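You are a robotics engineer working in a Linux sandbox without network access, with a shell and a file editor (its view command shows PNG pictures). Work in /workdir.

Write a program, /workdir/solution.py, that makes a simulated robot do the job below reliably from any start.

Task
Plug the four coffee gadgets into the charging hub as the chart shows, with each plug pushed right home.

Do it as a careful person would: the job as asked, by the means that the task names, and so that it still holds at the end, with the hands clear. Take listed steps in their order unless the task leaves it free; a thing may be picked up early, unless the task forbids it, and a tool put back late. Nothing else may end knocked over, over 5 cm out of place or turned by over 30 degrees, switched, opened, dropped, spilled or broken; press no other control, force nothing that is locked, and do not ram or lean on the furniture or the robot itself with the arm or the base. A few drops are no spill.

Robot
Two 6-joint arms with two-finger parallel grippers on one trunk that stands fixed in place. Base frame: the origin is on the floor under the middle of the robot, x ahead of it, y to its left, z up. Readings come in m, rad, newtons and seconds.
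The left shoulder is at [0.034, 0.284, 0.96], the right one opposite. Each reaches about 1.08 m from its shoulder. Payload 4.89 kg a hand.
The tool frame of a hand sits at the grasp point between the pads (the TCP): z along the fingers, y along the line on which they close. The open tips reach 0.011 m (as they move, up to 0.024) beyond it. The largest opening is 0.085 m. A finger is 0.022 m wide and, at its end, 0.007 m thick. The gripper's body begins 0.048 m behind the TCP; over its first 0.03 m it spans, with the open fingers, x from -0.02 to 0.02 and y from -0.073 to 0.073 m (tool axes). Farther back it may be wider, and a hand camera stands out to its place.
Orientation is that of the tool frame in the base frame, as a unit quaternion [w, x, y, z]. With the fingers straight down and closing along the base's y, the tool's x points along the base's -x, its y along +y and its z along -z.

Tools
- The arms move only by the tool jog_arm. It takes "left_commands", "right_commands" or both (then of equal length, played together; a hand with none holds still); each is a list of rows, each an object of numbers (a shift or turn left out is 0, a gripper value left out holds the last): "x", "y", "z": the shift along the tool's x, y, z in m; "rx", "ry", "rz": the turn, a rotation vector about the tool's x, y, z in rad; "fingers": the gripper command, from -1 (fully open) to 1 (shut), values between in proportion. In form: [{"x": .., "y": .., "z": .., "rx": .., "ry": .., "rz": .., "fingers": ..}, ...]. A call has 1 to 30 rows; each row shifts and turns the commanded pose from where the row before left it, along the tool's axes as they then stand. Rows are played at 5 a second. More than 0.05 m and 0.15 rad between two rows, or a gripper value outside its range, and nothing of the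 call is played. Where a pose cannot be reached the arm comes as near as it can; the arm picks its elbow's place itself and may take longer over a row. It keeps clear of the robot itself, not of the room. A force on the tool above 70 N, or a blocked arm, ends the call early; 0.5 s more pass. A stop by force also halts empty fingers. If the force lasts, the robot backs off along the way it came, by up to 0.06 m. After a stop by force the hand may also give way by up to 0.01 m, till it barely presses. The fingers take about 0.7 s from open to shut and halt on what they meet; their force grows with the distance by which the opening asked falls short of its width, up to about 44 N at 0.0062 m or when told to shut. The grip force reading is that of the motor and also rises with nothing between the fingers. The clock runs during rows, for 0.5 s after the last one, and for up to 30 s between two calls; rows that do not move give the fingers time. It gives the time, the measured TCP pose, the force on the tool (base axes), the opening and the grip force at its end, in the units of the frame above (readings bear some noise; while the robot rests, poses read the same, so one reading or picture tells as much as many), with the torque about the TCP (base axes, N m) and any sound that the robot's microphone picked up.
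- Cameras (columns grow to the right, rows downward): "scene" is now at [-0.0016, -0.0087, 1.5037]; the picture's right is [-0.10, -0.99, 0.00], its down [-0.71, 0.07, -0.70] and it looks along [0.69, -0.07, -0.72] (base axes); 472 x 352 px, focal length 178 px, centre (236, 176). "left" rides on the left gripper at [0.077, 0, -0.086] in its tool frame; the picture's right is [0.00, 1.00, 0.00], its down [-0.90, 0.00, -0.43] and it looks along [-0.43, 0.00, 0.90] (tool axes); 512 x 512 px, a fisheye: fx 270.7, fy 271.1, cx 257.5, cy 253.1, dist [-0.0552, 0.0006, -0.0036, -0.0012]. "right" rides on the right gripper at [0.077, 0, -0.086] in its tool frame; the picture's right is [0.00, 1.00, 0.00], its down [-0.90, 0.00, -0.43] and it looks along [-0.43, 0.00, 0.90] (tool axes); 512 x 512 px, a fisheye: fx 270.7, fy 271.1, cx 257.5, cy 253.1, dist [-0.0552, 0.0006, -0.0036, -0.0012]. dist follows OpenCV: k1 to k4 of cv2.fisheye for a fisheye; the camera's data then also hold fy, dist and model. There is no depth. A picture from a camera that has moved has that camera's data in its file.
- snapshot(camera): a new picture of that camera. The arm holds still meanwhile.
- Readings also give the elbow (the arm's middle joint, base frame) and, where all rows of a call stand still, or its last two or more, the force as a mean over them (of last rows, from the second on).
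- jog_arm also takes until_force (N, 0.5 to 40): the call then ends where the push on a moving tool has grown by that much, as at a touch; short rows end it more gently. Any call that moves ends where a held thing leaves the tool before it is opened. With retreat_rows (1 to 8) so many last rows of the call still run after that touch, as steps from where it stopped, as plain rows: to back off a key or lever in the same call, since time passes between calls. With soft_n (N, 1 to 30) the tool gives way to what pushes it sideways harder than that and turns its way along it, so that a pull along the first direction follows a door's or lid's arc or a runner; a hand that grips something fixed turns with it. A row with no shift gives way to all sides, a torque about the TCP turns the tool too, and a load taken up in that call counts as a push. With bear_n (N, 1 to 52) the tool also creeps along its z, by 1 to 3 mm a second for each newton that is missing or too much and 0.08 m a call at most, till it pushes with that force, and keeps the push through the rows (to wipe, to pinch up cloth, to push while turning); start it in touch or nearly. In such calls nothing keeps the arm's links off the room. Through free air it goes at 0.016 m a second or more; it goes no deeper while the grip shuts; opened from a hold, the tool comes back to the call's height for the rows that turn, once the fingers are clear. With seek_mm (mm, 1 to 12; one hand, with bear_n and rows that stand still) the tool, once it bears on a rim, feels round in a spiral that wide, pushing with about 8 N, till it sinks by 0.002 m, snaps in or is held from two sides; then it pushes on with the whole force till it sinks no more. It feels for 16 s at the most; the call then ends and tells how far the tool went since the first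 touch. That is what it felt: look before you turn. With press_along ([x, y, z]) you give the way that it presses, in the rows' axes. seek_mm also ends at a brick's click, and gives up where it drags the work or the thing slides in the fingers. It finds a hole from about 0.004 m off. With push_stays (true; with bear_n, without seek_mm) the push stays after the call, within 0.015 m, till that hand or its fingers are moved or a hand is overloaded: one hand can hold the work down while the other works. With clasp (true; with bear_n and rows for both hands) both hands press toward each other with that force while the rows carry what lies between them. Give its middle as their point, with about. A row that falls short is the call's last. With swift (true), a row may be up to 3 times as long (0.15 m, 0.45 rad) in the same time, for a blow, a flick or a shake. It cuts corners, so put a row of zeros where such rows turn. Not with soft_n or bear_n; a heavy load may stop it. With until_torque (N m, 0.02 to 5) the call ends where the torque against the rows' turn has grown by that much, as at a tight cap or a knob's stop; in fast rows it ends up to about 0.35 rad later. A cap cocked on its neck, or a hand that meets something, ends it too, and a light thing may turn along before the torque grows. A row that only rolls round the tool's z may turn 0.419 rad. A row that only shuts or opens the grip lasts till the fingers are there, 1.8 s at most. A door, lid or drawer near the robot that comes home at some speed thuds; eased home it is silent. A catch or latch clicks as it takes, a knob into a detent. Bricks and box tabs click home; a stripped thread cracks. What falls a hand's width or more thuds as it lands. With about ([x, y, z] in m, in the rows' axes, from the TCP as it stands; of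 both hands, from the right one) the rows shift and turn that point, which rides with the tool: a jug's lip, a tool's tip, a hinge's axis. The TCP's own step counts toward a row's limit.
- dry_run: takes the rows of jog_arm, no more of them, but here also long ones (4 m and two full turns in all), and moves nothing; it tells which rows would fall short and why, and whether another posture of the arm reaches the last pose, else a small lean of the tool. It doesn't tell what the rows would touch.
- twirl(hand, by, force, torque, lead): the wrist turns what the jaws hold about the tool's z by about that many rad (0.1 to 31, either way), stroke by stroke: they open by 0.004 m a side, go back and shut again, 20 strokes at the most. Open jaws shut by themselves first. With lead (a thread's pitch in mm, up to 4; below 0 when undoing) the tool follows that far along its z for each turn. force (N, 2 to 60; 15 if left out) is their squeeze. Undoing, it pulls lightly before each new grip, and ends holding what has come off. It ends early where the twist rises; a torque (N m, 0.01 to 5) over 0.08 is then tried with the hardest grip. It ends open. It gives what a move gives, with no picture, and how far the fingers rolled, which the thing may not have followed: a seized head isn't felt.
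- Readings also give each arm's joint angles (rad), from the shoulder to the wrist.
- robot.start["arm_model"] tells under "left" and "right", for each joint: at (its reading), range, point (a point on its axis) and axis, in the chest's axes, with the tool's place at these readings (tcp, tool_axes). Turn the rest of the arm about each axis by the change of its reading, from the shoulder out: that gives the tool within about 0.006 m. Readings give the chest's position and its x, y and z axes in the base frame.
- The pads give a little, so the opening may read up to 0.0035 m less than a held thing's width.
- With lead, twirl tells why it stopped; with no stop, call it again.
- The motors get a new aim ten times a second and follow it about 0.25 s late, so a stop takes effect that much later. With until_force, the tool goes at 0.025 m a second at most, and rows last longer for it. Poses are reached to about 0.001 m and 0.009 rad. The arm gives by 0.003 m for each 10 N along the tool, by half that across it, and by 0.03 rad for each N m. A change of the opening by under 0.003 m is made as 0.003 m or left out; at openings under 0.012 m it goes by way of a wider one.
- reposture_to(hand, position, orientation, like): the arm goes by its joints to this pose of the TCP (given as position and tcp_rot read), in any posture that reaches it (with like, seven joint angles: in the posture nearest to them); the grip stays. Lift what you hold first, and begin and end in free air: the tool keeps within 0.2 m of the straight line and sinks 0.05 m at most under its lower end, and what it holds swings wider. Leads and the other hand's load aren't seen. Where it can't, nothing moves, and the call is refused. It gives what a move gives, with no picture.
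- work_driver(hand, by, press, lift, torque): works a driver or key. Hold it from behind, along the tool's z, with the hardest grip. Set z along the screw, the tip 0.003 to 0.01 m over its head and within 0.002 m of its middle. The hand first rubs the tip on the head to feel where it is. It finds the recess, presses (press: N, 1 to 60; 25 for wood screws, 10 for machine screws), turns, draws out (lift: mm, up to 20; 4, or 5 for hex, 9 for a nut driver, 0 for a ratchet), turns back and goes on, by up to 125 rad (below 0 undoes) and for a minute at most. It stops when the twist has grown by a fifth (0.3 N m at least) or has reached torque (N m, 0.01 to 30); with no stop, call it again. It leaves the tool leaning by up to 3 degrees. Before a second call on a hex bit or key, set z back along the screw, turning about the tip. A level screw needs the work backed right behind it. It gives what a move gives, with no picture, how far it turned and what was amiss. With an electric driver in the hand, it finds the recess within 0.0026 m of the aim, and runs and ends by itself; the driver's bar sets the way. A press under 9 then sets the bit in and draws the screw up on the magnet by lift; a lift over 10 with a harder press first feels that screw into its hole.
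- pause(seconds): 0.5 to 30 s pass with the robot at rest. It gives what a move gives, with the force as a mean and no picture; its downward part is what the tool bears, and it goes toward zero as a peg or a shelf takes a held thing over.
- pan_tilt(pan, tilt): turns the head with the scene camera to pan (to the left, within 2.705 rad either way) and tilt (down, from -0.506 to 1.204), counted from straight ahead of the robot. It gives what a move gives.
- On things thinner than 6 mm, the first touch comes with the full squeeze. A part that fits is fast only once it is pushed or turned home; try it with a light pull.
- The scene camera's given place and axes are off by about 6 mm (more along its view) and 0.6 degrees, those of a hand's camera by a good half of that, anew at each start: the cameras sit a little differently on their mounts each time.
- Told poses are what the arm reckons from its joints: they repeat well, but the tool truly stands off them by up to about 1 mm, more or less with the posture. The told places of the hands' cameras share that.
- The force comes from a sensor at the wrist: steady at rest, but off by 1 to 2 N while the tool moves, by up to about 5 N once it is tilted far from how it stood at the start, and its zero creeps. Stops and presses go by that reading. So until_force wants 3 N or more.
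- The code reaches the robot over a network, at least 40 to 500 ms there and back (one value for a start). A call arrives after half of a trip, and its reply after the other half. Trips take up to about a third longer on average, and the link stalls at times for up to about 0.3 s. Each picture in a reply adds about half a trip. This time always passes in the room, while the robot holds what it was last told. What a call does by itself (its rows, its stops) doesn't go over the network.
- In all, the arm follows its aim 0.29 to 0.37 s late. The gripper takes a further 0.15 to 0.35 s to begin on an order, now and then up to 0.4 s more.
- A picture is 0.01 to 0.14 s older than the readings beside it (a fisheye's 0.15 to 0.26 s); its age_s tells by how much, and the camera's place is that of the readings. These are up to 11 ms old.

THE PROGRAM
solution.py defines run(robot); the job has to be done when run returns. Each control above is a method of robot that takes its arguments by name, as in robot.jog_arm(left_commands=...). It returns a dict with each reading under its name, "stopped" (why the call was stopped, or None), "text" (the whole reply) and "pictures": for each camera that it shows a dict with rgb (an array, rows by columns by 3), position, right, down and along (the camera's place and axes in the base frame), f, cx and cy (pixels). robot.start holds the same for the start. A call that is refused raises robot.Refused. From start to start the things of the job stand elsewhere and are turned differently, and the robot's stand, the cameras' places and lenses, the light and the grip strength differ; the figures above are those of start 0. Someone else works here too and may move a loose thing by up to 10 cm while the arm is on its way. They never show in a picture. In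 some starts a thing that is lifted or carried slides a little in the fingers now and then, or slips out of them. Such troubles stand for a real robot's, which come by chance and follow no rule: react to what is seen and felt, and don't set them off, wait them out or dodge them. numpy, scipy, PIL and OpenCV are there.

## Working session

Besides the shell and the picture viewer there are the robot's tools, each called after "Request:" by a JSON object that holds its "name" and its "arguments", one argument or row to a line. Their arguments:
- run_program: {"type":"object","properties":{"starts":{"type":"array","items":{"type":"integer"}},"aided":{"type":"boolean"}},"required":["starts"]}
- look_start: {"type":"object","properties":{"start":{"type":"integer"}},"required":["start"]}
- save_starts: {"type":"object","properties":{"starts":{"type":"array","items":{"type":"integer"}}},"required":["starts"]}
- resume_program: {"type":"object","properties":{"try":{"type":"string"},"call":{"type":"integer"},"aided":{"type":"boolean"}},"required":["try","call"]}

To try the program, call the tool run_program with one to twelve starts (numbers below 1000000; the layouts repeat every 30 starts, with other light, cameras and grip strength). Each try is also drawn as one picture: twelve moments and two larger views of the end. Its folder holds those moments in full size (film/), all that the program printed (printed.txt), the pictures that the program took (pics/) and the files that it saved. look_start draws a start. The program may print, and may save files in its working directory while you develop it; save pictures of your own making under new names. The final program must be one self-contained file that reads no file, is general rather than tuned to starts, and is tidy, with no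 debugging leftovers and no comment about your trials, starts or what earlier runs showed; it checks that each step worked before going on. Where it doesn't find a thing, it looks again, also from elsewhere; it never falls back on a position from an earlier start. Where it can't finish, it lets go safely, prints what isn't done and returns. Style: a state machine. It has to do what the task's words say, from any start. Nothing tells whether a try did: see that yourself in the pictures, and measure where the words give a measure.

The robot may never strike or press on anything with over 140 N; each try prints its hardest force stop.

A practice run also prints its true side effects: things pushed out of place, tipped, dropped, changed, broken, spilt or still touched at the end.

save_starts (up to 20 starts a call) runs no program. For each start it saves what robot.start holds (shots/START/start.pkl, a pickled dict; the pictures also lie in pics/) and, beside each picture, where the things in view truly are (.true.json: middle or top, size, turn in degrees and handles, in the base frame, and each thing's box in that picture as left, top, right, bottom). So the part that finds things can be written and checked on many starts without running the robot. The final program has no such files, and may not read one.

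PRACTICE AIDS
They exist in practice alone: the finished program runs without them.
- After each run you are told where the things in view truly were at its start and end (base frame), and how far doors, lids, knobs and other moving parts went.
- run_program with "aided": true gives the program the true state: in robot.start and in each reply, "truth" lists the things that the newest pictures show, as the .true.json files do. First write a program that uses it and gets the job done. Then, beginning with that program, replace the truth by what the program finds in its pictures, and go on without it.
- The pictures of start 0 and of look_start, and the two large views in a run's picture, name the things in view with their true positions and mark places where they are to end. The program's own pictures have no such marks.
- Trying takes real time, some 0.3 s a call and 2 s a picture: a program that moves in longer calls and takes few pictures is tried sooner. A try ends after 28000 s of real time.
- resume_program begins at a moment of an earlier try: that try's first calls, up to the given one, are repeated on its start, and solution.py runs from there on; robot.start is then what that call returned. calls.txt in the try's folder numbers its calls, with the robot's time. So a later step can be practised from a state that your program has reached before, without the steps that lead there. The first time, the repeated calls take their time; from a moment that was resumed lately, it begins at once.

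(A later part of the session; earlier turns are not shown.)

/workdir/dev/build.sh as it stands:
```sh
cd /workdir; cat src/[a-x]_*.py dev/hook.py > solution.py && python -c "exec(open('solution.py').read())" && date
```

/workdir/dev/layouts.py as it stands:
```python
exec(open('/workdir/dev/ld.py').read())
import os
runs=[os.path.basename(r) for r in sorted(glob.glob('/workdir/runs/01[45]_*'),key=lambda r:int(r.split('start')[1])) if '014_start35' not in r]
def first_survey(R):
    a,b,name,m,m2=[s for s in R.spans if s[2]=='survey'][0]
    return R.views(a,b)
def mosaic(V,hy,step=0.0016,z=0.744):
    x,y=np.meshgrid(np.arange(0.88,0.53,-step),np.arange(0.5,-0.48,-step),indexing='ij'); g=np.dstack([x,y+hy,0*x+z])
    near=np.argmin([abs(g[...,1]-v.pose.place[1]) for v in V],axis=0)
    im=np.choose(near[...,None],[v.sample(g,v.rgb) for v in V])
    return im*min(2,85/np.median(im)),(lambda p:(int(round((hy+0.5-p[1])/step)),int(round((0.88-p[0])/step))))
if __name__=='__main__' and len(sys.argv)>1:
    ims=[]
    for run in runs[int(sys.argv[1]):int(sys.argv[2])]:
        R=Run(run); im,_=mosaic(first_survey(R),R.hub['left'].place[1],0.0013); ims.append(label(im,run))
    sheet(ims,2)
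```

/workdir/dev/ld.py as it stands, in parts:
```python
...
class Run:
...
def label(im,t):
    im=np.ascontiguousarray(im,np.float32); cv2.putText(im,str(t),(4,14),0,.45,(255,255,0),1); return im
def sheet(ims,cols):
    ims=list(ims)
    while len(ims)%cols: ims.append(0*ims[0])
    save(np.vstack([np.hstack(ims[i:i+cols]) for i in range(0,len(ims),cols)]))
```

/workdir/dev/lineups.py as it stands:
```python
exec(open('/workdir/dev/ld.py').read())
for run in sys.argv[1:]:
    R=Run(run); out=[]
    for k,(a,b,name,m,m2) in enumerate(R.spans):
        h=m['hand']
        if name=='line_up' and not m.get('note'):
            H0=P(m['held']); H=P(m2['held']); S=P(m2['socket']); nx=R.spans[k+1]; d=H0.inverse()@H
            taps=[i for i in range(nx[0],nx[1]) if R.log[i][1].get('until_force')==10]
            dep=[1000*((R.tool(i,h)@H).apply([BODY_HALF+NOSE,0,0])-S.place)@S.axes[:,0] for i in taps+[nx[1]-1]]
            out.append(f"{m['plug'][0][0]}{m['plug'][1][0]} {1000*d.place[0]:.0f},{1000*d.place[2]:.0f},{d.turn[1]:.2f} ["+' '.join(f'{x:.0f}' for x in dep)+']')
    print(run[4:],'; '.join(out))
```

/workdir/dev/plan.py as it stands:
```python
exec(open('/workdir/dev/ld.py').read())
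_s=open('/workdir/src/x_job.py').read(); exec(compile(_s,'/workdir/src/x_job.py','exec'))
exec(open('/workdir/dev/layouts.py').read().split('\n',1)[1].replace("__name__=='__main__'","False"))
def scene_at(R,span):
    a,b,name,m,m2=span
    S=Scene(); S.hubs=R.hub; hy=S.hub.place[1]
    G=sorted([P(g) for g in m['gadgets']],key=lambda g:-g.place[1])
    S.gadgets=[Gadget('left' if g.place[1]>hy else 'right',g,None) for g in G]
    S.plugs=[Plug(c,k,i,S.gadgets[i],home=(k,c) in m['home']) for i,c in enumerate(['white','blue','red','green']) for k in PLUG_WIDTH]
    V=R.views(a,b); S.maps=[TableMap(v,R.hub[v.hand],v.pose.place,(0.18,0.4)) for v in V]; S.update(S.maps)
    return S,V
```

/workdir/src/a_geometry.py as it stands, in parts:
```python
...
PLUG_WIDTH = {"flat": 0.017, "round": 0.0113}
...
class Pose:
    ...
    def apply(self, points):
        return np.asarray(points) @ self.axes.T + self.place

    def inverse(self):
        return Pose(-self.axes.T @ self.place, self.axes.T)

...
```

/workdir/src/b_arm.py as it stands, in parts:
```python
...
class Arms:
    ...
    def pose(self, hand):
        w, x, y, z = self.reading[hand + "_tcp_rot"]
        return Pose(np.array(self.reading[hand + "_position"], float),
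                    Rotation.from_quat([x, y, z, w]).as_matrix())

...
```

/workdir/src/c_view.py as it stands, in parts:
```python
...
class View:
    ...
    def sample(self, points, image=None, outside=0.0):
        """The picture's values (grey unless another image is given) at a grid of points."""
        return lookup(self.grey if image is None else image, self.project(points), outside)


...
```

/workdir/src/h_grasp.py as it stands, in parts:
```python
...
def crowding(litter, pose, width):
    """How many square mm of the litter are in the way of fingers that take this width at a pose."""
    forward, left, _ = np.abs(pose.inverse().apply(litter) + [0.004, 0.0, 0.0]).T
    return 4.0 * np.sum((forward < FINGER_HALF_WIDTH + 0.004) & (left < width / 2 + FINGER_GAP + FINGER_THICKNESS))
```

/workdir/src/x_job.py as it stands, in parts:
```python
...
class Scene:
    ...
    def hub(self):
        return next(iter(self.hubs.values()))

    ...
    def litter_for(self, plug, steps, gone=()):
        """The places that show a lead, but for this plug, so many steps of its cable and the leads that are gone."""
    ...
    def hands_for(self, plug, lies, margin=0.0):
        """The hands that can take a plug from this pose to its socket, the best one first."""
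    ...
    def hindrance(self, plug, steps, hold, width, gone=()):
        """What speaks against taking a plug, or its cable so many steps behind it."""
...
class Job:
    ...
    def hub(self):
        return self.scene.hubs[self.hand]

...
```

View /workdir/tmp/m.png

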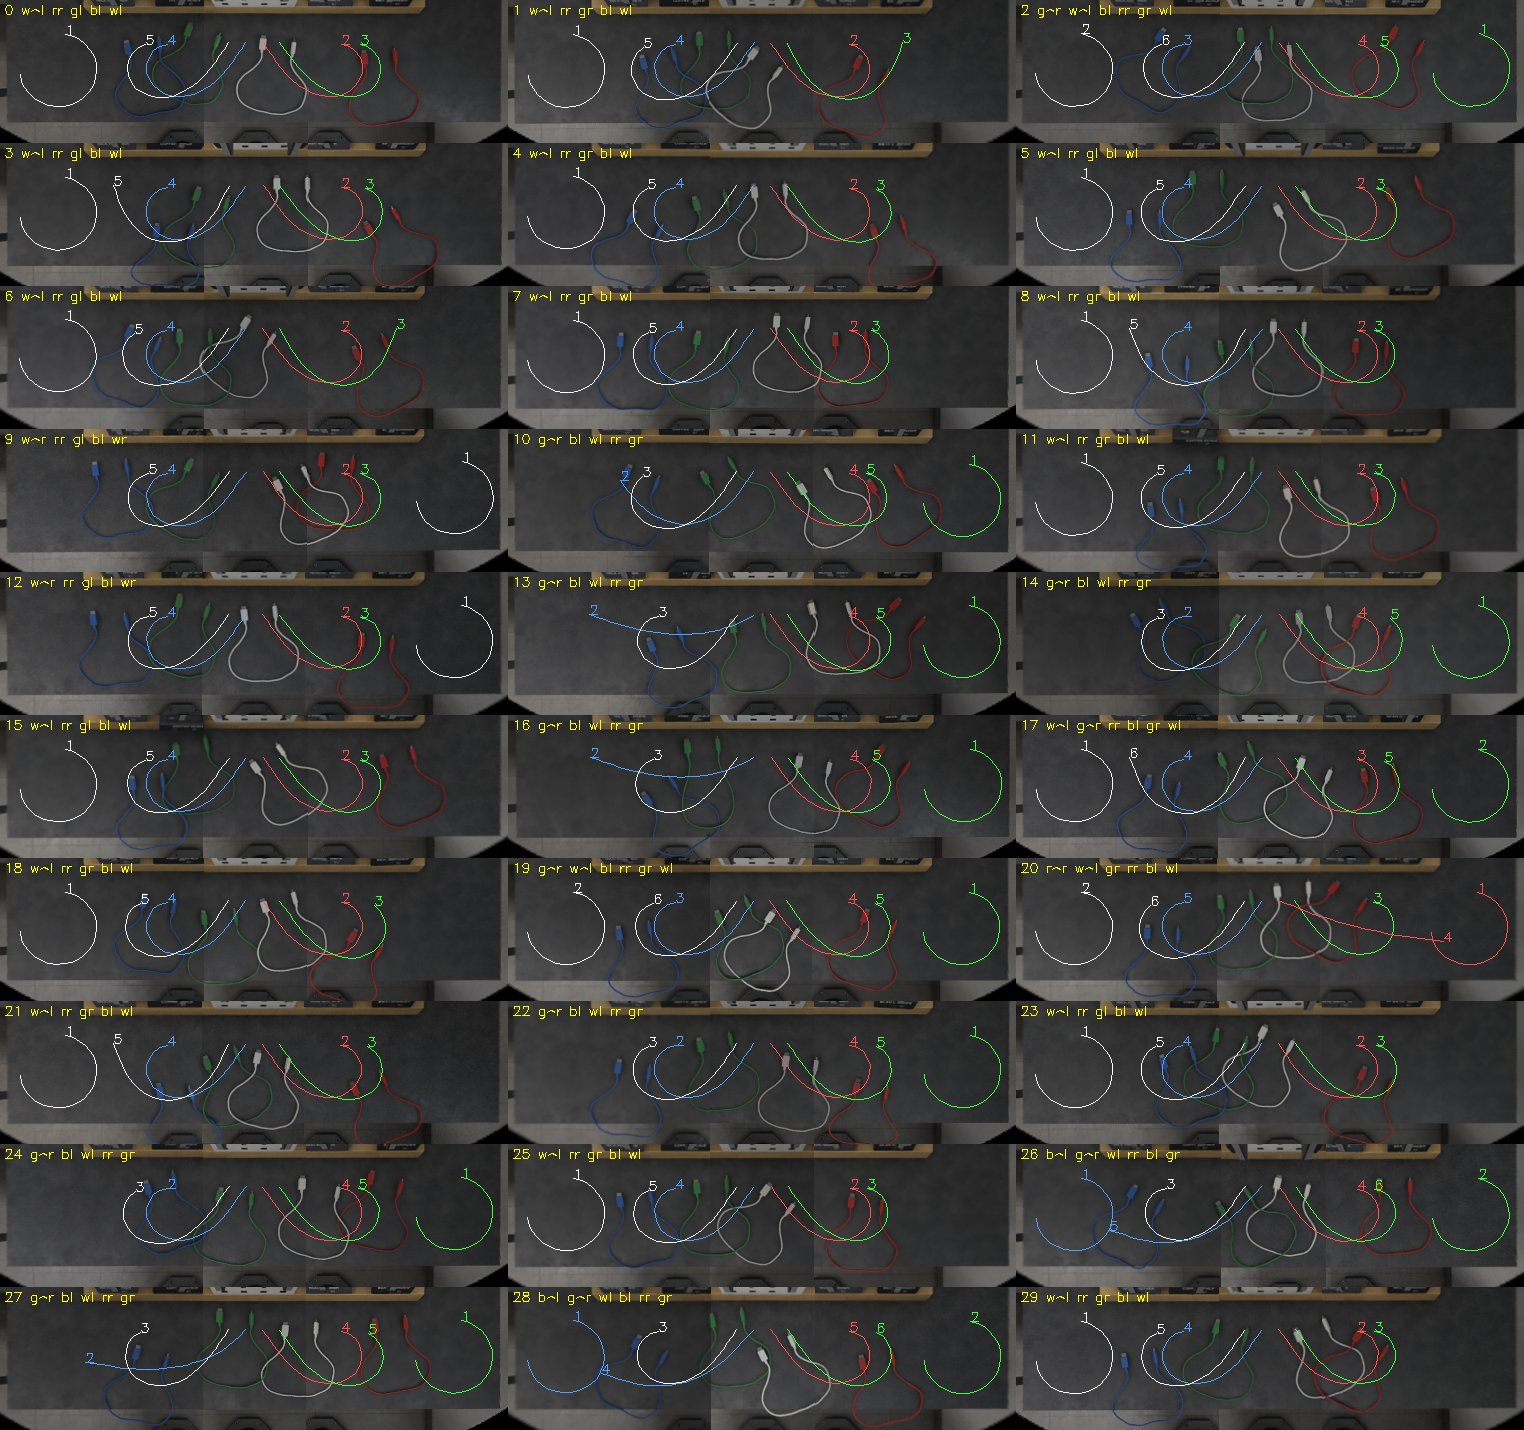

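```bash
cd /workdir && bash dev/build.sh
```

```text
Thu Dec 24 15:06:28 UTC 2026
```

Request:
{"name": "run_program", "arguments": {
  "starts": [101,109]
}}

```text
start 101: the program ran to its end; ended at 822 s after 357 calls; force stops 0; side effects: none; picture: runs/019_start101/film.png
truly, at the start (base frame, m): white lead middle [0.633, -0.115, 0.742]; flat white plug middle [0.733, -0.044, 0.745], turned -73.0 degrees; round white plug middle [0.756, -0.12, 0.746], turned -73.0 degrees; blue lead middle [0.58, 0.256, 0.734]; flat blue plug middle [0.688, 0.31, 0.746], turned -83.0 degrees; round blue plug middle [0.698, 0.232, 0.746], turned -83.0 degrees; red lead middle [0.631, -0.347, 0.742]; flat red plug middle [0.727, -0.272, 0.745], turned -71.0 degrees; round red plug middle [0.753, -0.347, 0.746], turned -71.0 degrees; green lead middle [0.691, 0.094, 0.742]; flat green plug middle [0.808, 0.129, 0.745], turned -93.0 degrees; round green plug middle [0.805, 0.049, 0.746], turned -93.0 degrees; bean grinder middle [0.901, -0.345, 0.861], turned -81.0 degrees; coffee scale middle [0.896, 0.195, 0.787], turned -84.0 degrees; milk frother middle [0.911, 0.344, 0.885], turned -88.0 degrees; mug warmer middle [0.915, -0.185, 0.787], turned -82.0 degrees
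truly, at the end (base frame, m): white lead middle [0.748, 0.232, 0.768]; flat white plug middle [0.851, 0.066, 0.785], turned -90.0 degrees; round white plug middle [0.852, 0.344, 0.783], turned 90.0 degrees; blue lead middle [0.738, 0.132, 0.774]; flat blue plug middle [0.851, 0.022, 0.785], turned -90.0 degrees; round blue plug middle [0.849, 0.19, 0.783], turned 90.0 degrees; red lead middle [0.737, -0.101, 0.757]; flat red plug middle [0.851, -0.022, 0.785], turned -90.0 degrees; round red plug middle [0.852, -0.185, 0.783], turned -90.0 degrees; green lead middle [0.744, -0.205, 0.757]; flat green plug middle [0.851, -0.066, 0.785], turned -90.0 degrees; bean grinder middle [0.923, -0.349, 0.861], turned -90.0 degrees; milk frother middle [0.923, 0.344, 0.885], turned -90.0 degrees
All eight plugs are home.
fw^l fr rr fg rg fb rb fw rw real 1473

start 109: the program ran to its end; ended at 816 s after 386 calls; force stops 0; side effects: none; picture: runs/019_start109/film.png
truly, at the start (base frame, m): white lead middle [0.63, 0.009, 0.742]; flat white plug middle [0.748, -0.022, 0.746], turned -123.0 degrees; round white plug middle [0.705, -0.088, 0.746], turned -121.0 degrees; blue lead middle [0.598, 0.309, 0.739]; flat blue plug middle [0.703, 0.37, 0.745], turned -79.0 degrees; round blue plug middle [0.718, 0.292, 0.746], turned -79.0 degrees; red lead middle [0.626, -0.263, 0.742]; flat red plug middle [0.748, -0.268, 0.745], turned -112.0 degrees; round red plug middle [0.719, -0.343, 0.746], turned -112.0 degrees; green lead middle [0.658, 0.029, 0.743]; flat green plug middle [0.744, 0.109, 0.745], turned -70.0 degrees; round green plug middle [0.784, 0.036, 0.746], turned -66.0 degrees; bean grinder middle [0.885, -0.349, 0.86], turned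 -89.0 degrees; mug warmer middle [0.922, -0.2, 0.787], turned -90.0 degrees; milk frother middle [0.886, 0.351, 0.884], turned -88.0 degrees
truly, at the end (base frame, m): white lead middle [0.75, 0.235, 0.767]; flat white plug middle [0.851, 0.066, 0.784], turned -90.0 degrees; round white plug middle [0.852, 0.351, 0.783], turned 90.0 degrees; blue lead middle [0.738, 0.129, 0.775]; flat blue plug middle [0.851, 0.022, 0.785], turned -90.0 degrees; round blue plug middle [0.852, 0.19, 0.783], turned 90.0 degrees; red lead middle [0.737, -0.107, 0.756]; flat red plug middle [0.851, -0.022, 0.785], turned -90.0 degrees; round red plug middle [0.852, -0.2, 0.782], turned -90.0 degrees; green lead middle [0.744, -0.205, 0.756]; flat green plug middle [0.851, -0.066, 0.785], turned -90.0 degrees; bean grinder middle [0.923, -0.349, 0.861], turned -90.0 degrees; milk frother middle [0.923, 0.351, 0.885], turned -90.0 degrees
All eight plugs are home.
fg^r fw^l fb rb fr rr fg rg fw rw real 1498
```

```bash
cd /workdir; python dev/story.py 019_start101 019_start109; python dev/lineups.py 019_start101 019_start109
```

```text
start101 fr 0,-0,-0.01 [5 10]; rr -0,-1,-0.02 [5 11]; fg 0,1,-0.01 [5 10]; rg -0,-0,-0.03 [6 14]; fb 0,0,-0.02 [4 9]; rb -0,1,-0.04 [6 16]; fw 0,-0,-0.02 [5 10]; rw 0,0,0.01 [5 11]
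start109 fb 0,-0,0.01 [4 10]; rb 0,-0,0.02 [6 12]; fr 0,1,0.05 [4 10]; rr 0,1,-0.01 [5 11]; fg 0,1,-0.04 [4 10]; rg 0,1,-0.01 [7 16]; fw -0,0,0.01 [3 9]; rw 0,1,0.02 [5 11]
```

View /workdir/tmp/m.png

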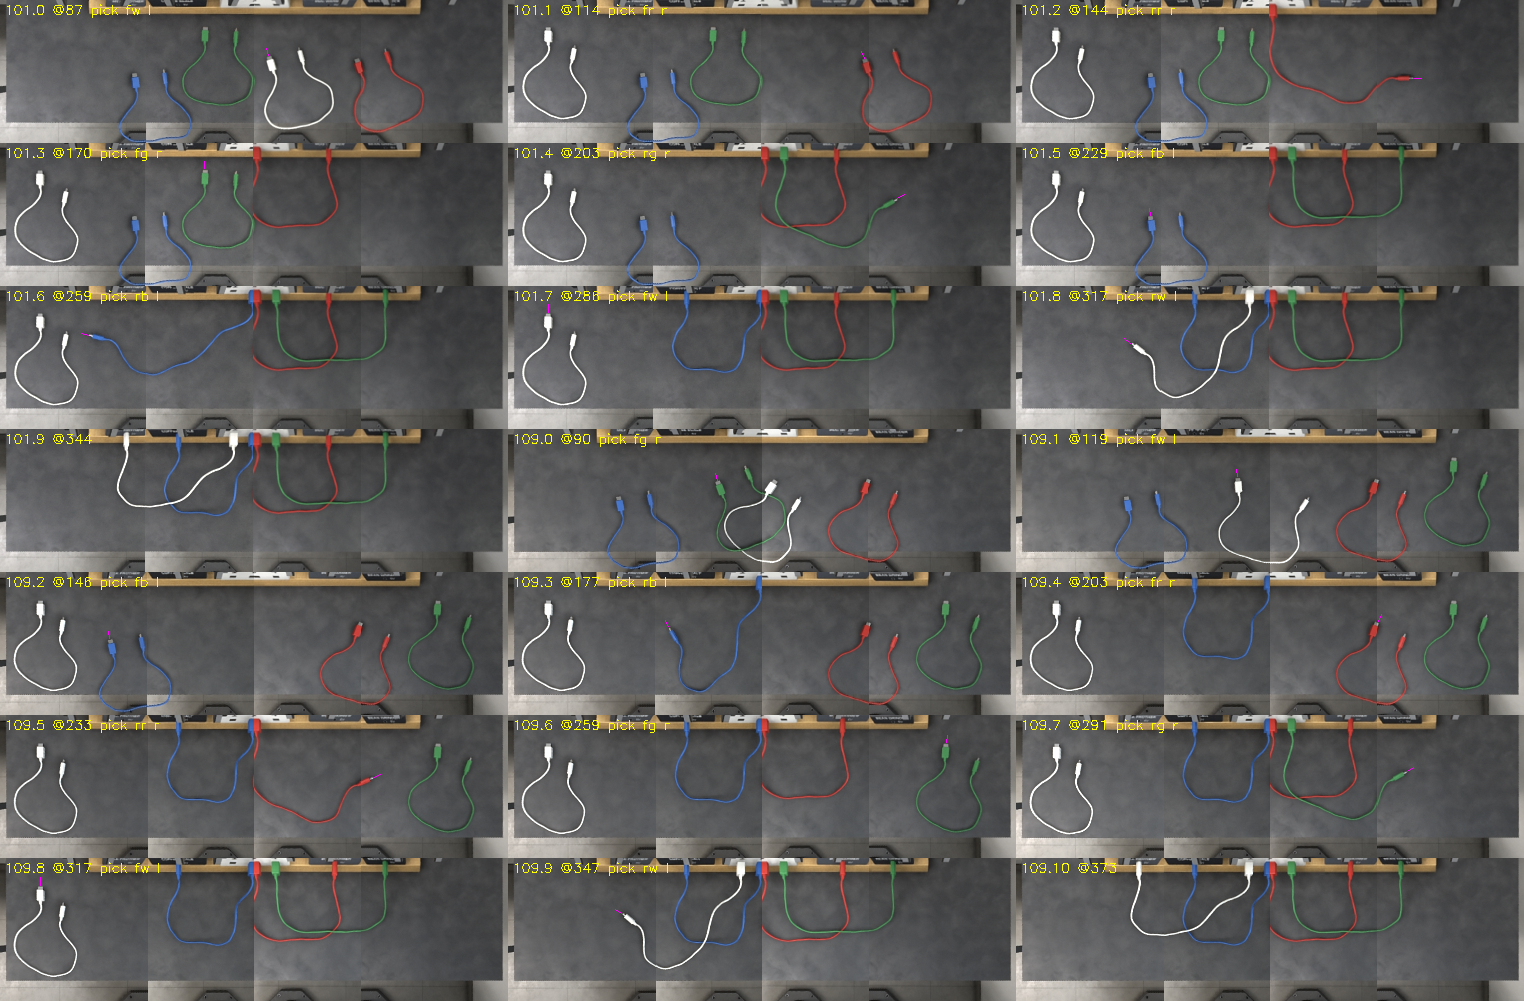

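Request:
{"name": "run_program", "arguments": {
  "starts": [92,93,98,99,102,107,110,111,113,116,117,118]
}}

```text
start 92: the program ran to its end; ended at 819 s after 385 calls; force stops 0; side effects: none; picture: runs/020_start92/film.png
truly, at the start (base frame, m): white lead middle [0.65, 0.033, 0.742]; flat white plug middle [0.759, 0.084, 0.745], turned -83.0 degrees; round white plug middle [0.771, 0.002, 0.746], turned -83.0 degrees; blue lead middle [0.689, 0.366, 0.742]; flat blue plug middle [0.808, 0.337, 0.745], turned -123.0 degrees; round blue plug middle [0.764, 0.27, 0.746], turned -123.0 degrees; red lead middle [0.694, -0.249, 0.742]; flat red plug middle [0.815, -0.267, 0.745], turned -118.0 degrees; round red plug middle [0.778, -0.338, 0.746], turned -118.0 degrees; green lead middle [0.695, 0.083, 0.743]; flat green plug middle [0.808, 0.129, 0.745], turned -87.0 degrees; round green plug middle [0.813, 0.049, 0.746], turned -87.0 degrees; bean grinder middle [0.917, -0.293, 0.861], turned -89.0 degrees; mug warmer middle [0.889, -0.141, 0.786], turned -91.0 degrees
truly, at the end (base frame, m): white lead middle [0.748, 0.283, 0.767]; flat white plug middle [0.851, 0.116, 0.785], turned -90.0 degrees; round white plug middle [0.852, 0.396, 0.783], turned 90.0 degrees; blue lead middle [0.738, 0.178, 0.775]; flat blue plug middle [0.851, 0.072, 0.785], turned -90.0 degrees; round blue plug middle [0.852, 0.239, 0.783], turned 90.0 degrees; red lead middle [0.737, -0.053, 0.757]; flat red plug middle [0.851, 0.028, 0.785], turned -90.0 degrees; round red plug middle [0.852, -0.141, 0.783], turned -90.0 degrees; green lead middle [0.743, -0.152, 0.757]; flat green plug middle [0.851, -0.016, 0.785], turned -90.0 degrees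; round green plug middle [0.852, -0.293, 0.783], turned -90.0 degrees; bean grinder middle [0.923, -0.293, 0.861], turned -90.0 degrees; milk frother middle [0.923, 0.396, 0.885], turned -90.0 degrees
All eight plugs are home.
fg^r fw^l fb rb fr rr fg rg fw rw real 1530

start 93: the program ran to its end; ended at 717 s after 353 calls; force stops 0; side effects: none; picture: runs/020_start93/film.png
truly, at the start (base frame, m): white lead middle [0.679, 0.003, 0.742]; flat white plug middle [0.794, 0.044, 0.745], turned -89.0 degrees; round white plug middle [0.795, -0.036, 0.746], turned -89.0 degrees; blue lead middle [0.559, 0.328, 0.725]; flat blue plug middle [0.671, 0.355, 0.746], turned -96.0 degrees; round blue plug middle [0.67, 0.264, 0.746], turned -105.0 degrees; red lead middle [0.597, -0.29, 0.74]; flat red plug middle [0.676, -0.197, 0.745], turned -59.0 degrees; round red plug middle [0.717, -0.265, 0.746], turned -59.0 degrees; green lead middle [0.643, 0.244, 0.743]; flat green plug middle [0.765, 0.251, 0.745], turned -107.0 degrees; round green plug middle [0.742, 0.174, 0.746], turned -107.0 degrees; bean grinder middle [0.896, -0.255, 0.86], turned -92.0 degrees; mug warmer middle [0.917, -0.089, 0.787], turned -95.0 degrees; coffee scale middle [0.912, 0.314, 0.788], turned -85.0 degrees; milk frother middle [0.922, 0.45, 0.885], turned -90.0 degrees
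truly, at the end (base frame, m): white lead middle [0.746, 0.326, 0.77]; flat white plug middle [0.851, 0.166, 0.785], turned -90.0 degrees; round white plug middle [0.852, 0.45, 0.783], turned 90.0 degrees; blue lead middle [0.749, 0.259, 0.771]; flat blue plug middle [0.851, 0.122, 0.784], turned -90.0 degrees; round blue plug middle [0.852, 0.314, 0.783], turned 90.0 degrees; red lead middle [0.737, -0.001, 0.756]; flat red plug middle [0.851, 0.078, 0.784], turned -90.0 degrees; round red plug middle [0.852, -0.088, 0.783], turned -90.0 degrees; green lead middle [0.744, -0.107, 0.757]; flat green plug middle [0.851, 0.034, 0.785], turned -90.0 degrees; round green plug middle [0.852, -0.254, 0.783], turned -90.0 degrees; milk frother middle [0.923, 0.45, 0.885], turned -90.0 degrees; bean grinder middle [0.923, -0.254, 0.861], turned -90.0 degrees
All eight plugs are home.
fw^l fr rr fg rg fb rb fw rw real 1418

start 98: the program ran to its end; ended at 1091 s after 505 calls; force stops 0; side effects: none; picture: runs/020_start98/film.png
truly, at the start (base frame, m): white lead middle [0.678, -0.046, 0.743]; flat white plug middle [0.794, -0.008, 0.745], turned -91.0 degrees; round white plug middle [0.793, -0.088, 0.746], turned -91.0 degrees; blue lead middle [0.584, 0.26, 0.735]; flat blue plug middle [0.704, 0.316, 0.745], turned -82.0 degrees; round blue plug middle [0.698, 0.217, 0.746], turned -90.0 degrees; red lead middle [0.626, -0.256, 0.742]; flat red plug middle [0.744, -0.224, 0.745], turned -94.0 degrees; round red plug middle [0.738, -0.303, 0.746], turned -94.0 degrees; green lead middle [0.624, 0.082, 0.742]; flat green plug middle [0.737, 0.129, 0.745], turned -81.0 degrees; round green plug middle [0.741, 0.049, 0.747], turned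 -85.0 degrees; bean grinder middle [0.898, -0.353, 0.86], turned -90.0 degrees; mug warmer middle [0.905, -0.182, 0.787], turned -88.0 degrees
truly, at the end (base frame, m): white lead middle [0.744, 0.206, 0.759]; flat white plug middle [0.851, 0.066, 0.785], turned 90.0 degrees; round white plug middle [0.852, 0.351, 0.783], turned 90.0 degrees; blue lead middle [0.739, 0.132, 0.775]; flat blue plug middle [0.851, 0.022, 0.785], turned -90.0 degrees; round blue plug middle [0.852, 0.204, 0.783], turned 90.0 degrees; red lead middle [0.737, -0.097, 0.756]; flat red plug middle [0.851, -0.022, 0.784], turned -90.0 degrees; round red plug middle [0.852, -0.178, 0.783], turned -90.0 degrees; green lead middle [0.744, -0.208, 0.758]; flat green plug middle [0.851, -0.066, 0.785], turned -90.0 degrees; bean grinder middle [0.923, -0.353, 0.861], turned -90.0 degrees; milk frother middle [0.923, 0.351, 0.885], turned -90.0 degrees
All eight plugs are home.
fw^l fg^r fr rr fb rb fw [293 push_home: the flat white plug does not snap into its socket] (back 16.8) fw rw ~fg ~fg ~fg fg ~rg rg real 2067

start 99: the program ran to its end; ended at 922 s after 396 calls; force stops 0; side effects: none; picture: runs/020_start99/film.png
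truly, at the start (base frame, m): white lead middle [0.672, -0.154, 0.743]; flat white plug middle [0.754, -0.061, 0.745], turned -64.0 degrees; round white plug middle [0.789, -0.133, 0.746], turned -63.0 degrees; blue lead middle [0.684, 0.355, 0.743]; flat blue plug middle [0.794, 0.411, 0.745], turned -82.0 degrees; round blue plug middle [0.803, 0.33, 0.746], turned -81.0 degrees; red lead middle [0.699, -0.204, 0.742]; flat red plug middle [0.817, -0.176, 0.745], turned -95.0 degrees; round red plug middle [0.809, -0.256, 0.746], turned -95.0 degrees; green lead middle [0.685, 0.19, 0.743]; flat green plug middle [0.804, 0.172, 0.745], turned -118.0 degrees; round green plug middle [0.768, 0.1, 0.746], turned -117.0 degrees
truly, at the end (base frame, m): white lead middle [0.745, 0.22, 0.77]; flat white plug middle [0.851, 0.066, 0.785], turned -90.0 degrees; round white plug middle [0.852, 0.32, 0.783], turned 90.0 degrees; blue lead middle [0.737, 0.097, 0.76]; flat blue plug middle [0.851, 0.022, 0.785], turned 90.0 degrees; round blue plug middle [0.852, 0.18, 0.783], turned 90.0 degrees; red lead middle [0.737, -0.107, 0.756]; flat red plug middle [0.851, -0.022, 0.785], turned -90.0 degrees; round red plug middle [0.852, -0.198, 0.783], turned -90.0 degrees; green lead middle [0.745, -0.209, 0.757]; flat green plug middle [0.851, -0.066, 0.785], turned -90.0 degrees; bean grinder middle [0.923, -0.359, 0.861], turned -90.0 degrees; milk frother middle [0.923, 0.32, 0.885], turned -90.0 degrees
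All eight plugs are home.
fw^r fr rr fg ~rg rg fb [266 lift_clear: the left hand's move was stopped in row 6 (left hand): the held thing ] fb rb fw rw real 1669

start 102: the program ran to its end; ended at 838 s after 376 calls; force stops 0; side effects: none; picture: runs/020_start102/film.png
truly, at the start (base frame, m): white lead middle [0.678, -0.026, 0.742]; flat white plug middle [0.789, 0.025, 0.745], turned -84.0 degrees; blue lead middle [0.664, 0.36, 0.743]; flat blue plug middle [0.777, 0.416, 0.745], turned -83.0 degrees; round blue plug middle [0.774, 0.332, 0.746], turned -76.0 degrees; red lead middle [0.602, -0.308, 0.74]; flat red plug middle [0.72, -0.279, 0.745], turned -95.0 degrees; round red plug middle [0.713, -0.359, 0.746], turned -95.0 degrees; green lead middle [0.695, 0.187, 0.744]; flat green plug middle [0.821, 0.196, 0.745], turned -100.0 degrees; round green plug middle [0.798, 0.122, 0.746], turned -107.0 degrees
truly, at the end (base frame, m): white lead middle [0.747, 0.227, 0.769]; flat white plug middle [0.851, 0.066, 0.785], turned -90.0 degrees; round white plug middle [0.852, 0.331, 0.783], turned 90.0 degrees; blue lead middle [0.738, 0.097, 0.76]; flat blue plug middle [0.851, 0.022, 0.785], turned 90.0 degrees; round blue plug middle [0.852, 0.179, 0.783], turned 91.0 degrees; red lead middle [0.737, -0.107, 0.756]; flat red plug middle [0.851, -0.022, 0.785], turned -90.0 degrees; round red plug middle [0.852, -0.199, 0.783], turned -90.0 degrees; green lead middle [0.744, -0.206, 0.757]; flat green plug middle [0.851, -0.066, 0.785], turned -90.0 degrees; bean grinder middle [0.923, -0.349, 0.861], turned -90.0 degrees; milk frother middle [0.923, 0.331, 0.885], turned -90.0 degrees
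All eight plugs are home.
fw^r fr rr fg ~rg rg fb rb fw rw real 1633

start 107: the program ran to its end; ended at 784 s after 351 calls; force stops 0; side effects: none; picture: runs/020_start107/film.png
truly, at the start (base frame, m): white lead middle [0.652, -0.024, 0.744]; flat white plug middle [0.776, -0.029, 0.746], turned -108.0 degrees; round white plug middle [0.746, -0.102, 0.746], turned -112.0 degrees; blue lead middle [0.602, 0.355, 0.74]; flat blue plug middle [0.723, 0.368, 0.745], turned -103.0 degrees; round blue plug middle [0.705, 0.29, 0.746], turned -103.0 degrees; red lead middle [0.635, -0.254, 0.742]; flat red plug middle [0.741, -0.195, 0.745], turned -80.0 degrees; round red plug middle [0.755, -0.273, 0.746], turned -80.0 degrees; green lead middle [0.691, 0.095, 0.742]; flat green plug middle [0.783, 0.175, 0.745], turned -68.0 degrees; round green plug middle [0.813, 0.101, 0.746], turned -68.0 degrees
truly, at the end (base frame, m): white lead middle [0.745, 0.273, 0.771]; flat white plug middle [0.851, 0.116, 0.785], turned -90.0 degrees; round white plug middle [0.852, 0.395, 0.783], turned 90.0 degrees; blue lead middle [0.75, 0.208, 0.772]; flat blue plug middle [0.851, 0.072, 0.785], turned -90.0 degrees; round blue plug middle [0.852, 0.262, 0.783], turned 90.0 degrees; red lead middle [0.737, -0.057, 0.757]; flat red plug middle [0.851, 0.028, 0.785], turned -90.0 degrees; round red plug middle [0.852, -0.148, 0.783], turned -90.0 degrees; green lead middle [0.742, -0.147, 0.756]; flat green plug middle [0.851, -0.016, 0.784], turned -89.0 degrees; round green plug middle [0.852, -0.281, 0.783], turned -90.0 degrees; milk frother middle [0.923, 0.395, 0.885], turned -90.0 degrees; bean grinder middle [0.923, -0.281, 0.861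], turned -90.0 degrees
All eight plugs are home.
fw^l fr rr fg rg fb rb fw rw real 1571

start 110: the program ran to its end; ended at 802 s after 382 calls; force stops 0; side effects: none; picture: runs/020_start110/film.png
truly, at the start (base frame, m): white lead middle [0.702, -0.069, 0.743]; flat white plug middle [0.813, -0.02, 0.746], turned -84.0 degrees; round white plug middle [0.823, -0.101, 0.746], turned -87.0 degrees; blue lead middle [0.589, 0.284, 0.737]; flat blue plug middle [0.705, 0.319, 0.745], turned -92.0 degrees; round blue plug middle [0.702, 0.24, 0.746], turned -92.0 degrees; red lead middle [0.706, -0.138, 0.744]; flat red plug middle [0.821, -0.168, 0.746], turned -129.0 degrees; round red plug middle [0.777, -0.241, 0.746], turned -121.0 degrees; green lead middle [0.674, 0.069, 0.743]; flat green plug middle [0.782, 0.126, 0.745], turned -81.0 degrees; round green plug middle [0.795, 0.047, 0.746], turned -81.0 degrees; bean grinder middle [0.918, -0.33, 0.861], turned -90.0 degrees; milk frother middle [0.911, 0.351, 0.885], turned -90.0 degrees; mug warmer middle [0.907, -0.198, 0.787], turned -86.0 degrees; coffee scale middle [0.916, 0.205, 0.788], turned -86.0 degrees
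truly, at the end (base frame, m): white lead middle [0.749, 0.234, 0.769]; flat white plug middle [0.851, 0.066, 0.785], turned -90.0 degrees; round white plug middle [0.852, 0.351, 0.783], turned 90.0 degrees; blue lead middle [0.738, 0.139, 0.773]; flat blue plug middle [0.851, 0.022, 0.785], turned -90.0 degrees; round blue plug middle [0.851, 0.204, 0.783], turned 90.0 degrees; red lead middle [0.736, -0.107, 0.757]; flat red plug middle [0.851, -0.022, 0.785], turned -90.0 degrees; round red plug middle [0.852, -0.199, 0.783], turned -90.0 degrees; green lead middle [0.743, -0.196, 0.755]; flat green plug middle [0.851, -0.066, 0.784], turned -90.0 degrees; bean grinder middle [0.923, -0.33, 0.861], turned -90.0 degrees; milk frother middle [0.923, 0.351, 0.885], turned -90.0 degrees
All eight plugs are home.
fr^r fw^l fg rg fr rr fb rb fw rw real 1579

start 111: the program ran to its end; ended at 839 s after 362 calls; force stops 0; side effects: none; picture: runs/020_start111/film.png
truly, at the start (base frame, m): white lead middle [0.633, -0.027, 0.744]; flat white plug middle [0.753, -0.01, 0.746], turned -102.0 degrees; round white plug middle [0.738, -0.089, 0.746], turned -100.0 degrees; blue lead middle [0.554, 0.184, 0.728]; flat blue plug middle [0.665, 0.247, 0.746], turned -82.0 degrees; round blue plug middle [0.66, 0.165, 0.747], turned -74.0 degrees; red lead middle [0.58, -0.347, 0.736]; flat red plug middle [0.669, -0.264, 0.746], turned -66.0 degrees; round red plug middle [0.701, -0.337, 0.746], turned -66.0 degrees; green lead middle [0.643, 0.042, 0.743]; flat green plug middle [0.737, 0.119, 0.745], turned -72.0 degrees; round green plug middle [0.765, 0.043, 0.746], turned -69.0 degrees; milk frother middle [0.894, 0.353, 0.884],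 turned -86.0 degrees; coffee scale middle [0.908, 0.212, 0.788], turned -86.0 degrees
truly, at the end (base frame, m): white lead middle [0.746, 0.226, 0.77]; flat white plug middle [0.851, 0.066, 0.785], turned -90.0 degrees; round white plug middle [0.852, 0.351, 0.783], turned 90.0 degrees; blue lead middle [0.75, 0.158, 0.771]; flat blue plug middle [0.851, 0.022, 0.785], turned -90.0 degrees; round blue plug middle [0.852, 0.212, 0.783], turned 90.0 degrees; red lead middle [0.737, -0.109, 0.756]; flat red plug middle [0.851, -0.022, 0.785], turned -90.0 degrees; round red plug middle [0.852, -0.199, 0.783], turned -90.0 degrees; green lead middle [0.744, -0.206, 0.757]; flat green plug middle [0.851, -0.066, 0.785], turned -90.0 degrees; bean grinder middle [0.923, -0.35, 0.861], turned -90.0 degrees; milk frother middle [0.923, 0.351, 0.885], turned -90.0 degrees
All eight plugs are home.
fw^l fr rr fg rg fb rb fw rw real 1557

start 113: the program ran to its end; ended at 911 s after 395 calls; force stops 0; side effects: none; picture: runs/020_start113/film.png
truly, at the start (base frame, m): white lead middle [0.698, 0.135, 0.742]; flat white plug middle [0.819, 0.118, 0.745], turned -117.0 degrees; round white plug middle [0.783, 0.047, 0.746], turned -117.0 degrees; blue lead middle [0.642, 0.306, 0.743]; flat blue plug middle [0.74, 0.377, 0.745], turned -74.0 degrees; round blue plug middle [0.763, 0.301, 0.746], turned -73.0 degrees; red lead middle [0.589, -0.131, 0.738]; flat red plug middle [0.71, -0.14, 0.745], turned -113.0 degrees; round red plug middle [0.678, -0.213, 0.746], turned -113.0 degrees; green lead middle [0.687, 0.233, 0.743]; flat green plug middle [0.809, 0.241, 0.745], turned -105.0 degrees; round green plug middle [0.788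, 0.164, 0.746], turned -105.0 degrees; milk frother middle [0.912, 0.443, 0.885], turned -101.0 degrees; coffee scale middle [0.893, 0.298, 0.787], turned -89.0 degrees
truly, at the end (base frame, m): white lead middle [0.748, 0.332, 0.768]; flat white plug middle [0.851, 0.166, 0.785], turned -90.0 degrees; round white plug middle [0.852, 0.445, 0.783], turned 90.0 degrees; blue lead middle [0.737, 0.232, 0.773]; flat blue plug middle [0.851, 0.122, 0.785], turned -90.0 degrees; round blue plug middle [0.852, 0.298, 0.783], turned 90.0 degrees; red lead middle [0.737, -0.003, 0.757]; flat red plug middle [0.851, 0.078, 0.785], turned -90.0 degrees; round red plug middle [0.852, -0.089, 0.783], turned -90.0 degrees; green lead middle [0.742, -0.097, 0.757]; flat green plug middle [0.851, 0.034, 0.785], turned -90.0 degrees; round green plug middle [0.852, -0.231, 0.783], turned -90.0 degrees; milk frother middle [0.923, 0.445, 0.885], turned -90.0 degrees
All eight plugs are home.
fw^l fr rr ~fg fg rg ~fb fb rb fw rw real 1705

start 116: the program ran to its end; ended at 1320 s after 585 calls; force stops 0; side effects: none; picture: runs/020_start116/film.png
truly, at the start (base frame, m): white lead middle [0.679, 0.071, 0.742]; flat white plug middle [0.801, 0.083, 0.745], turned -104.0 degrees; round white plug middle [0.782, 0.005, 0.746], turned -104.0 degrees; blue lead middle [0.654, 0.477, 0.742]; flat blue plug middle [0.774, 0.458, 0.745], turned -118.0 degrees; round blue plug middle [0.737, 0.387, 0.746], turned -118.0 degrees; red lead middle [0.677, -0.226, 0.742]; flat red plug middle [0.792, -0.183, 0.745], turned -89.0 degrees; round red plug middle [0.793, -0.263, 0.746], turned -89.0 degrees; green lead middle [0.657, 0.122, 0.744];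 flat green plug middle [0.73, 0.226, 0.745], turned -56.0 degrees; round green plug middle [0.772, 0.157, 0.747], turned -58.0 degrees; milk frother middle [0.891, 0.451, 0.884], turned -90.0 degrees; coffee scale middle [0.906, 0.3, 0.788], turned -84.0 degrees; bean grinder middle [0.904, -0.249, 0.861], turned -93.0 degrees
truly, at the end (base frame, m): white lead middle [0.75, 0.335, 0.766]; flat white plug middle [0.851, 0.166, 0.784], turned -90.0 degrees; round white plug middle [0.852, 0.451, 0.783], turned 90.0 degrees; blue lead middle [0.737, 0.233, 0.773]; flat blue plug middle [0.851, 0.122, 0.785], turned -90.0 degrees; round blue plug middle [0.852, 0.299, 0.783], turned 90.0 degrees; red lead middle [0.735, 0.0, 0.756]; flat red plug middle [0.851, 0.078, 0.785], turned -90.0 degrees; round red plug middle [0.852, -0.085, 0.783], turned -90.0 degrees; green lead middle [0.743, -0.104, 0.757]; flat green plug middle [0.851, 0.034, 0.785], turned -90.0 degrees; round green plug middle [0.852, -0.247, 0.783], turned -90.0 degrees; milk frother middle [0.923, 0.451, 0.885], turned -90.0 degrees; bean grinder middle [0.923, -0.247, 0.861], turned -90.0 degrees
All eight plugs are home.
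fb^l fg^r fw rw ~fr ~fr fr ~rr ~rr rr ~fb ~fb ~fb fb rb ~fg ~fg ~fg fg rg real 2213

start 117: the program ran to its end; ended at 1017 s after 457 calls; force stops 0; side effects: none; picture: runs/020_start117/film.png
truly, at the start (base frame, m): white lead middle [0.677, -0.165, 0.743]; flat white plug middle [0.788, -0.13, 0.746], turned -95.0 degrees; round white plug middle [0.794, -0.212, 0.746], turned -93.0 degrees; blue lead middle [0.606, 0.249, 0.741]; flat blue plug middle [0.727, 0.257, 0.745], turned -106.0 degrees; round blue plug middle [0.706, 0.18, 0.746], turned -106.0 degrees; red lead middle [0.687, -0.417, 0.742]; flat red plug middle [0.798, -0.364, 0.745], turned -84.0 degrees; round red plug middle [0.807, -0.444, 0.746], turned -84.0 degrees; green lead middle [0.704, 0.005, 0.743]; flat green plug middle [0.823, 0.038, 0.745], turned -92.0 degrees; round green plug middle [0.817, -0.044, 0.746], turned -92.0 degrees; milk frother middle [0.911, 0.295, 0.885], turned -92.0 degrees; coffee scale middle [0.922, 0.15, 0.788], turned -90.0 degrees
truly, at the end (base frame, m): white lead middle [0.749, 0.182, 0.768]; flat white plug middle [0.851, 0.016, 0.785], turned -90.0 degrees; round white plug middle [0.852, 0.295, 0.783], turned 90.0 degrees; blue lead middle [0.738, 0.087, 0.773]; flat blue plug middle [0.851, -0.028, 0.785], turned -90.0 degrees; round blue plug middle [0.851, 0.149, 0.783], turned 90.0 degrees; red lead middle [0.737, -0.156, 0.756]; flat red plug middle [0.851, -0.072, 0.785], turned -90.0 degrees; round red plug middle [0.852, -0.246, 0.783], turned -90.0 degrees; green lead middle [0.743, -0.255, 0.757]; flat green plug middle [0.851, -0.116, 0.785], turned -90.0 degrees; round green plug middle [0.852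, -0.398, 0.783], turned -90.0 degrees; bean grinder middle [0.923, -0.398, 0.861], turned -90.0 degrees; milk frother middle [0.923, 0.295, 0.885], turned -90.0 degrees
All eight plugs are home.
fg^r fw^l fr rr fb rb fw rw ~fg ~fg ~fg fg ~rg rg real 1859

start 118: the program ran to its end; ended at 1421 s after 584 calls; force stops 0; side effects: none; picture: runs/020_start118/film.png
truly, at the start (base frame, m): white lead middle [0.637, -0.087, 0.743]; flat white plug middle [0.722, -0.001, 0.746], turned -64.0 degrees; round white plug middle [0.761, -0.076, 0.746], turned -66.0 degrees; blue lead middle [0.635, 0.348, 0.742]; flat blue plug middle [0.755, 0.328, 0.745], turned -118.0 degrees; round blue plug middle [0.717, 0.258, 0.746], turned -118.0 degrees; red lead middle [0.597, -0.325, 0.74]; flat red plug middle [0.701, -0.261, 0.745], turned -78.0 degrees; round red plug middle [0.718, -0.339, 0.746], turned -78.0 degrees; green lead middle [0.704, 0.069, 0.742]; flat green plug middle [0.81, 0.129, 0.745], turned -79.0 degrees; round green plug middle [0.825, 0.051, 0.746], turned -79.0 degrees; coffee scale middle [0.911, 0.197, 0.788], turned -96.0 degrees; milk frother middle [0.911, 0.353, 0.885], turned -94.0 degrees
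truly, at the end (base frame, m): white lead middle [0.751, 0.237, 0.766]; flat white plug middle [0.851, 0.066, 0.785], turned -90.0 degrees; round white plug middle [0.852, 0.354, 0.783], turned 90.0 degrees; blue lead middle [0.737, 0.132, 0.773]; flat blue plug middle [0.851, 0.022, 0.785], turned -90.0 degrees; round blue plug middle [0.852, 0.197, 0.783], turned 90.0 degrees; red lead middle [0.735, -0.1, 0.756]; flat red plug middle [0.851, -0.022, 0.785], turned -90.0 degrees; round red plug middle [0.852, -0.202, 0.783], turned -90.0 degrees; green lead middle [0.742, -0.203, 0.756]; flat green plug middle [0.851, -0.066, 0.784], turned -89.0 degrees; bean grinder middle [0.923, -0.342, 0.861], turned -90.0 degrees; milk frother middle [0.923, 0.354, 0.885], turned -90.0 degrees
All eight plugs are home.
fb^l fg^r fw rw ~fb ~fb ~fb fb rb fr ~rr ~rr ~rr rr ~fg ~fg ~fg fg ~rg rg real 2426
```

```bash
cd /workdir; cat > dev/why.py <<'EOF'
exec(open('/workdir/dev/plan.py').read())
import os
ims=[]
COL={'white':(255,0,255),'red':(255,80,80),'green':(60,255,60),'blue':(80,160,255)}
for run in sorted(os.path.basename(r) for p in sys.argv[1:] for r in glob.glob(f'/workdir/runs/{p}*')):
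    R=Run(run); last=None
    for k,sp in enumerate(R.spans):
        if sp[2]!='catch': continue
        m=sp[3]
        if m['plug']==last: continue
        last=m['plug']
        S,V=scene_at(R,R.spans[k-2]); p=[q for q in S.plugs if (q.kind,q.colour)==m['plug']][0]
        if p.lies is None: print(run,'?'); continue
        parts={c:crowding(S.litter_for(p,7,[o for o in COL if o!=c]),p.lies,PLUG_WIDTH[p.kind]) for c in COL}
        print(run,sp[0],str(p),S.hands_for(p,p.lies),'%.2f'%p.lies.heading,S.hub.inverse().apply(p.lies.place),parts,'%.0f'%S.hindrance(p,0,p.lies,PLUG_WIDTH[p.kind]))
        v=min(V,key=lambda v:abs(v.pose.place[1]-p.lies.place[1])); x,y=np.meshgrid(np.arange(.06,-.06,-.0005),np.arange(.06,-.06,-.0005),indexing='ij')
        im=np.ascontiguousarray(v.sample(p.lies.place+np.dstack([x,y,0*x]),v.rgb)); im*=min(2,85/np.median(im))
        for c in COL:
            for q in S.litter_for(p,7,[o for o in COL if o!=c])[len(S.litter_for(p,7,list(COL))) if c!=p.colour else 0:]:
                d=q-p.lies.place; cv2.circle(im,(int((.06-d[1])/.0005),int((.06-d[0])/.0005)),1,COL[c],-1)
        ims.append(label(im,f'{run[9:]} {p.kind[0]}{p.colour[0]} {sp[0]}'))
sheet(ims,6)
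EOF
sed -i 's/(0.18,0.4))/(0.18,0.36))/; s/home=(k,c) in m\[.home.\])/home=(k,c) in m["home"],was_home=(k,c) in m["home"])/' dev/plan.py; python dev/why.py 020
```

```text
020_start102 211 the round green plug ['right'] -0.52 [-0.11 -0.24 -0.04] {'white': np.float64(0.0), 'red': np.float64(104.0), 'green': np.float64(0.0), 'blue': np.float64(0.0)} 254
020_start113 181 the flat green plug ['left'] -0.31 [-0.06  0.14 -0.04] {'white': np.float64(60.0), 'red': np.float64(44.0), 'green': np.float64(44.0), 'blue': np.float64(44.0)} 60
020_start113 257 the flat blue plug ['left'] 0.31 [-0.12  0.28 -0.04] {'white': np.float64(44.0), 'red': np.float64(36.0), 'green': np.float64(36.0), 'blue': np.float64(36.0)} 44
020_start116 208 the flat red plug ['right', 'left'] 0.10 [-0.07 -0.28 -0.04] {'white': np.float64(0.0), 'red': np.float64(0.0), 'green': np.float64(0.0), 'blue': np.float64(0.0)} 141
020_start116 280 the round red plug ['right'] -0.52 [-0.1  -0.2  -0.04] {'white': np.float64(0.0), 'red': np.float64(0.0), 'green': np.float64(0.0), 'blue': np.float64(0.0)} 143
020_start116 345 the flat blue plug ['left'] 0.00 [-0.06  0.55 -0.04] {'white': np.float64(0.0), 'red': np.float64(0.0), 'green': np.float64(0.0), 'blue': np.float64(0.0)} 134
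020_start116 463 the flat green plug ['right'] -0.10 [-0.06 -0.47 -0.04] {'white': np.float64(0.0), 'red': np.float64(0.0), 'green': np.float64(0.0), 'blue': np.float64(0.0)} 141
020_start117 316 the flat green plug ['right'] -0.21 [-0.06 -0.48 -0.04] {'white': np.float64(0.0), 'red': np.float64(0.0), 'green': np.float64(0.0), 'blue': np.float64(0.0)} 148
020_start117 408 the round green plug ['right'] -1.05 [-0.12 -0.33 -0.04] {'white': np.float64(0.0), 'red': np.float64(0.0), 'green': np.float64(0.0), 'blue': np.float64(0.0)} 148
020_start118 201 the flat blue plug ['left'] 0.00 [-0.06  0.56 -0.04] {'white': np.float64(0.0), 'red': np.float64(0.0), 'green': np.float64(0.0), 'blue': np.float64(0.0)} 137
020_start118 356 the round red plug ['right'] -1.26 [-0.09 -0.34 -0.04] {'white': np.float64(0.0), 'red': np.float64(0.0), 'green': np.float64(0.0), 'blue': np.float64(0.0)} 142
020_start118 443 the flat green plug ['right'] 0.00 [-0.06 -0.48 -0.04] {'white': np.float64(0.0), 'red': np.float64(0.0), 'green': np.float64(0.0), 'blue': np.float64(0.0)} 139
020_start118 535 the round green plug ['right'] -0.84 [-0.13 -0.3  -0.04] {'white': np.float64(0.0), 'red': np.float64(0.0), 'green': np.float64(0.0), 'blue': np.float64(0.0)} 150
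020_start98 364 the flat green plug ['right'] 0.00 [-0.06 -0.47 -0.04] {'white': np.float64(0.0), 'red': np.float64(0.0), 'green': np.float64(0.0), 'blue': np.float64(0.0)} 141
020_start98 456 the round green plug ['right'] -0.94 [-0.13 -0.29 -0.04] {'white': np.float64(0.0), 'red': np.float64(0.0), 'green': np.float64(0.0), 'blue': np.float64(0.0)} 148
020_start99 212 the round green plug ['right'] -0.63 [-0.12 -0.24 -0.04] {'white': np.float64(0.0), 'red': np.float64(128.0), 'green': np.float64(0.0), 'blue': np.float64(0.0)} 278
```

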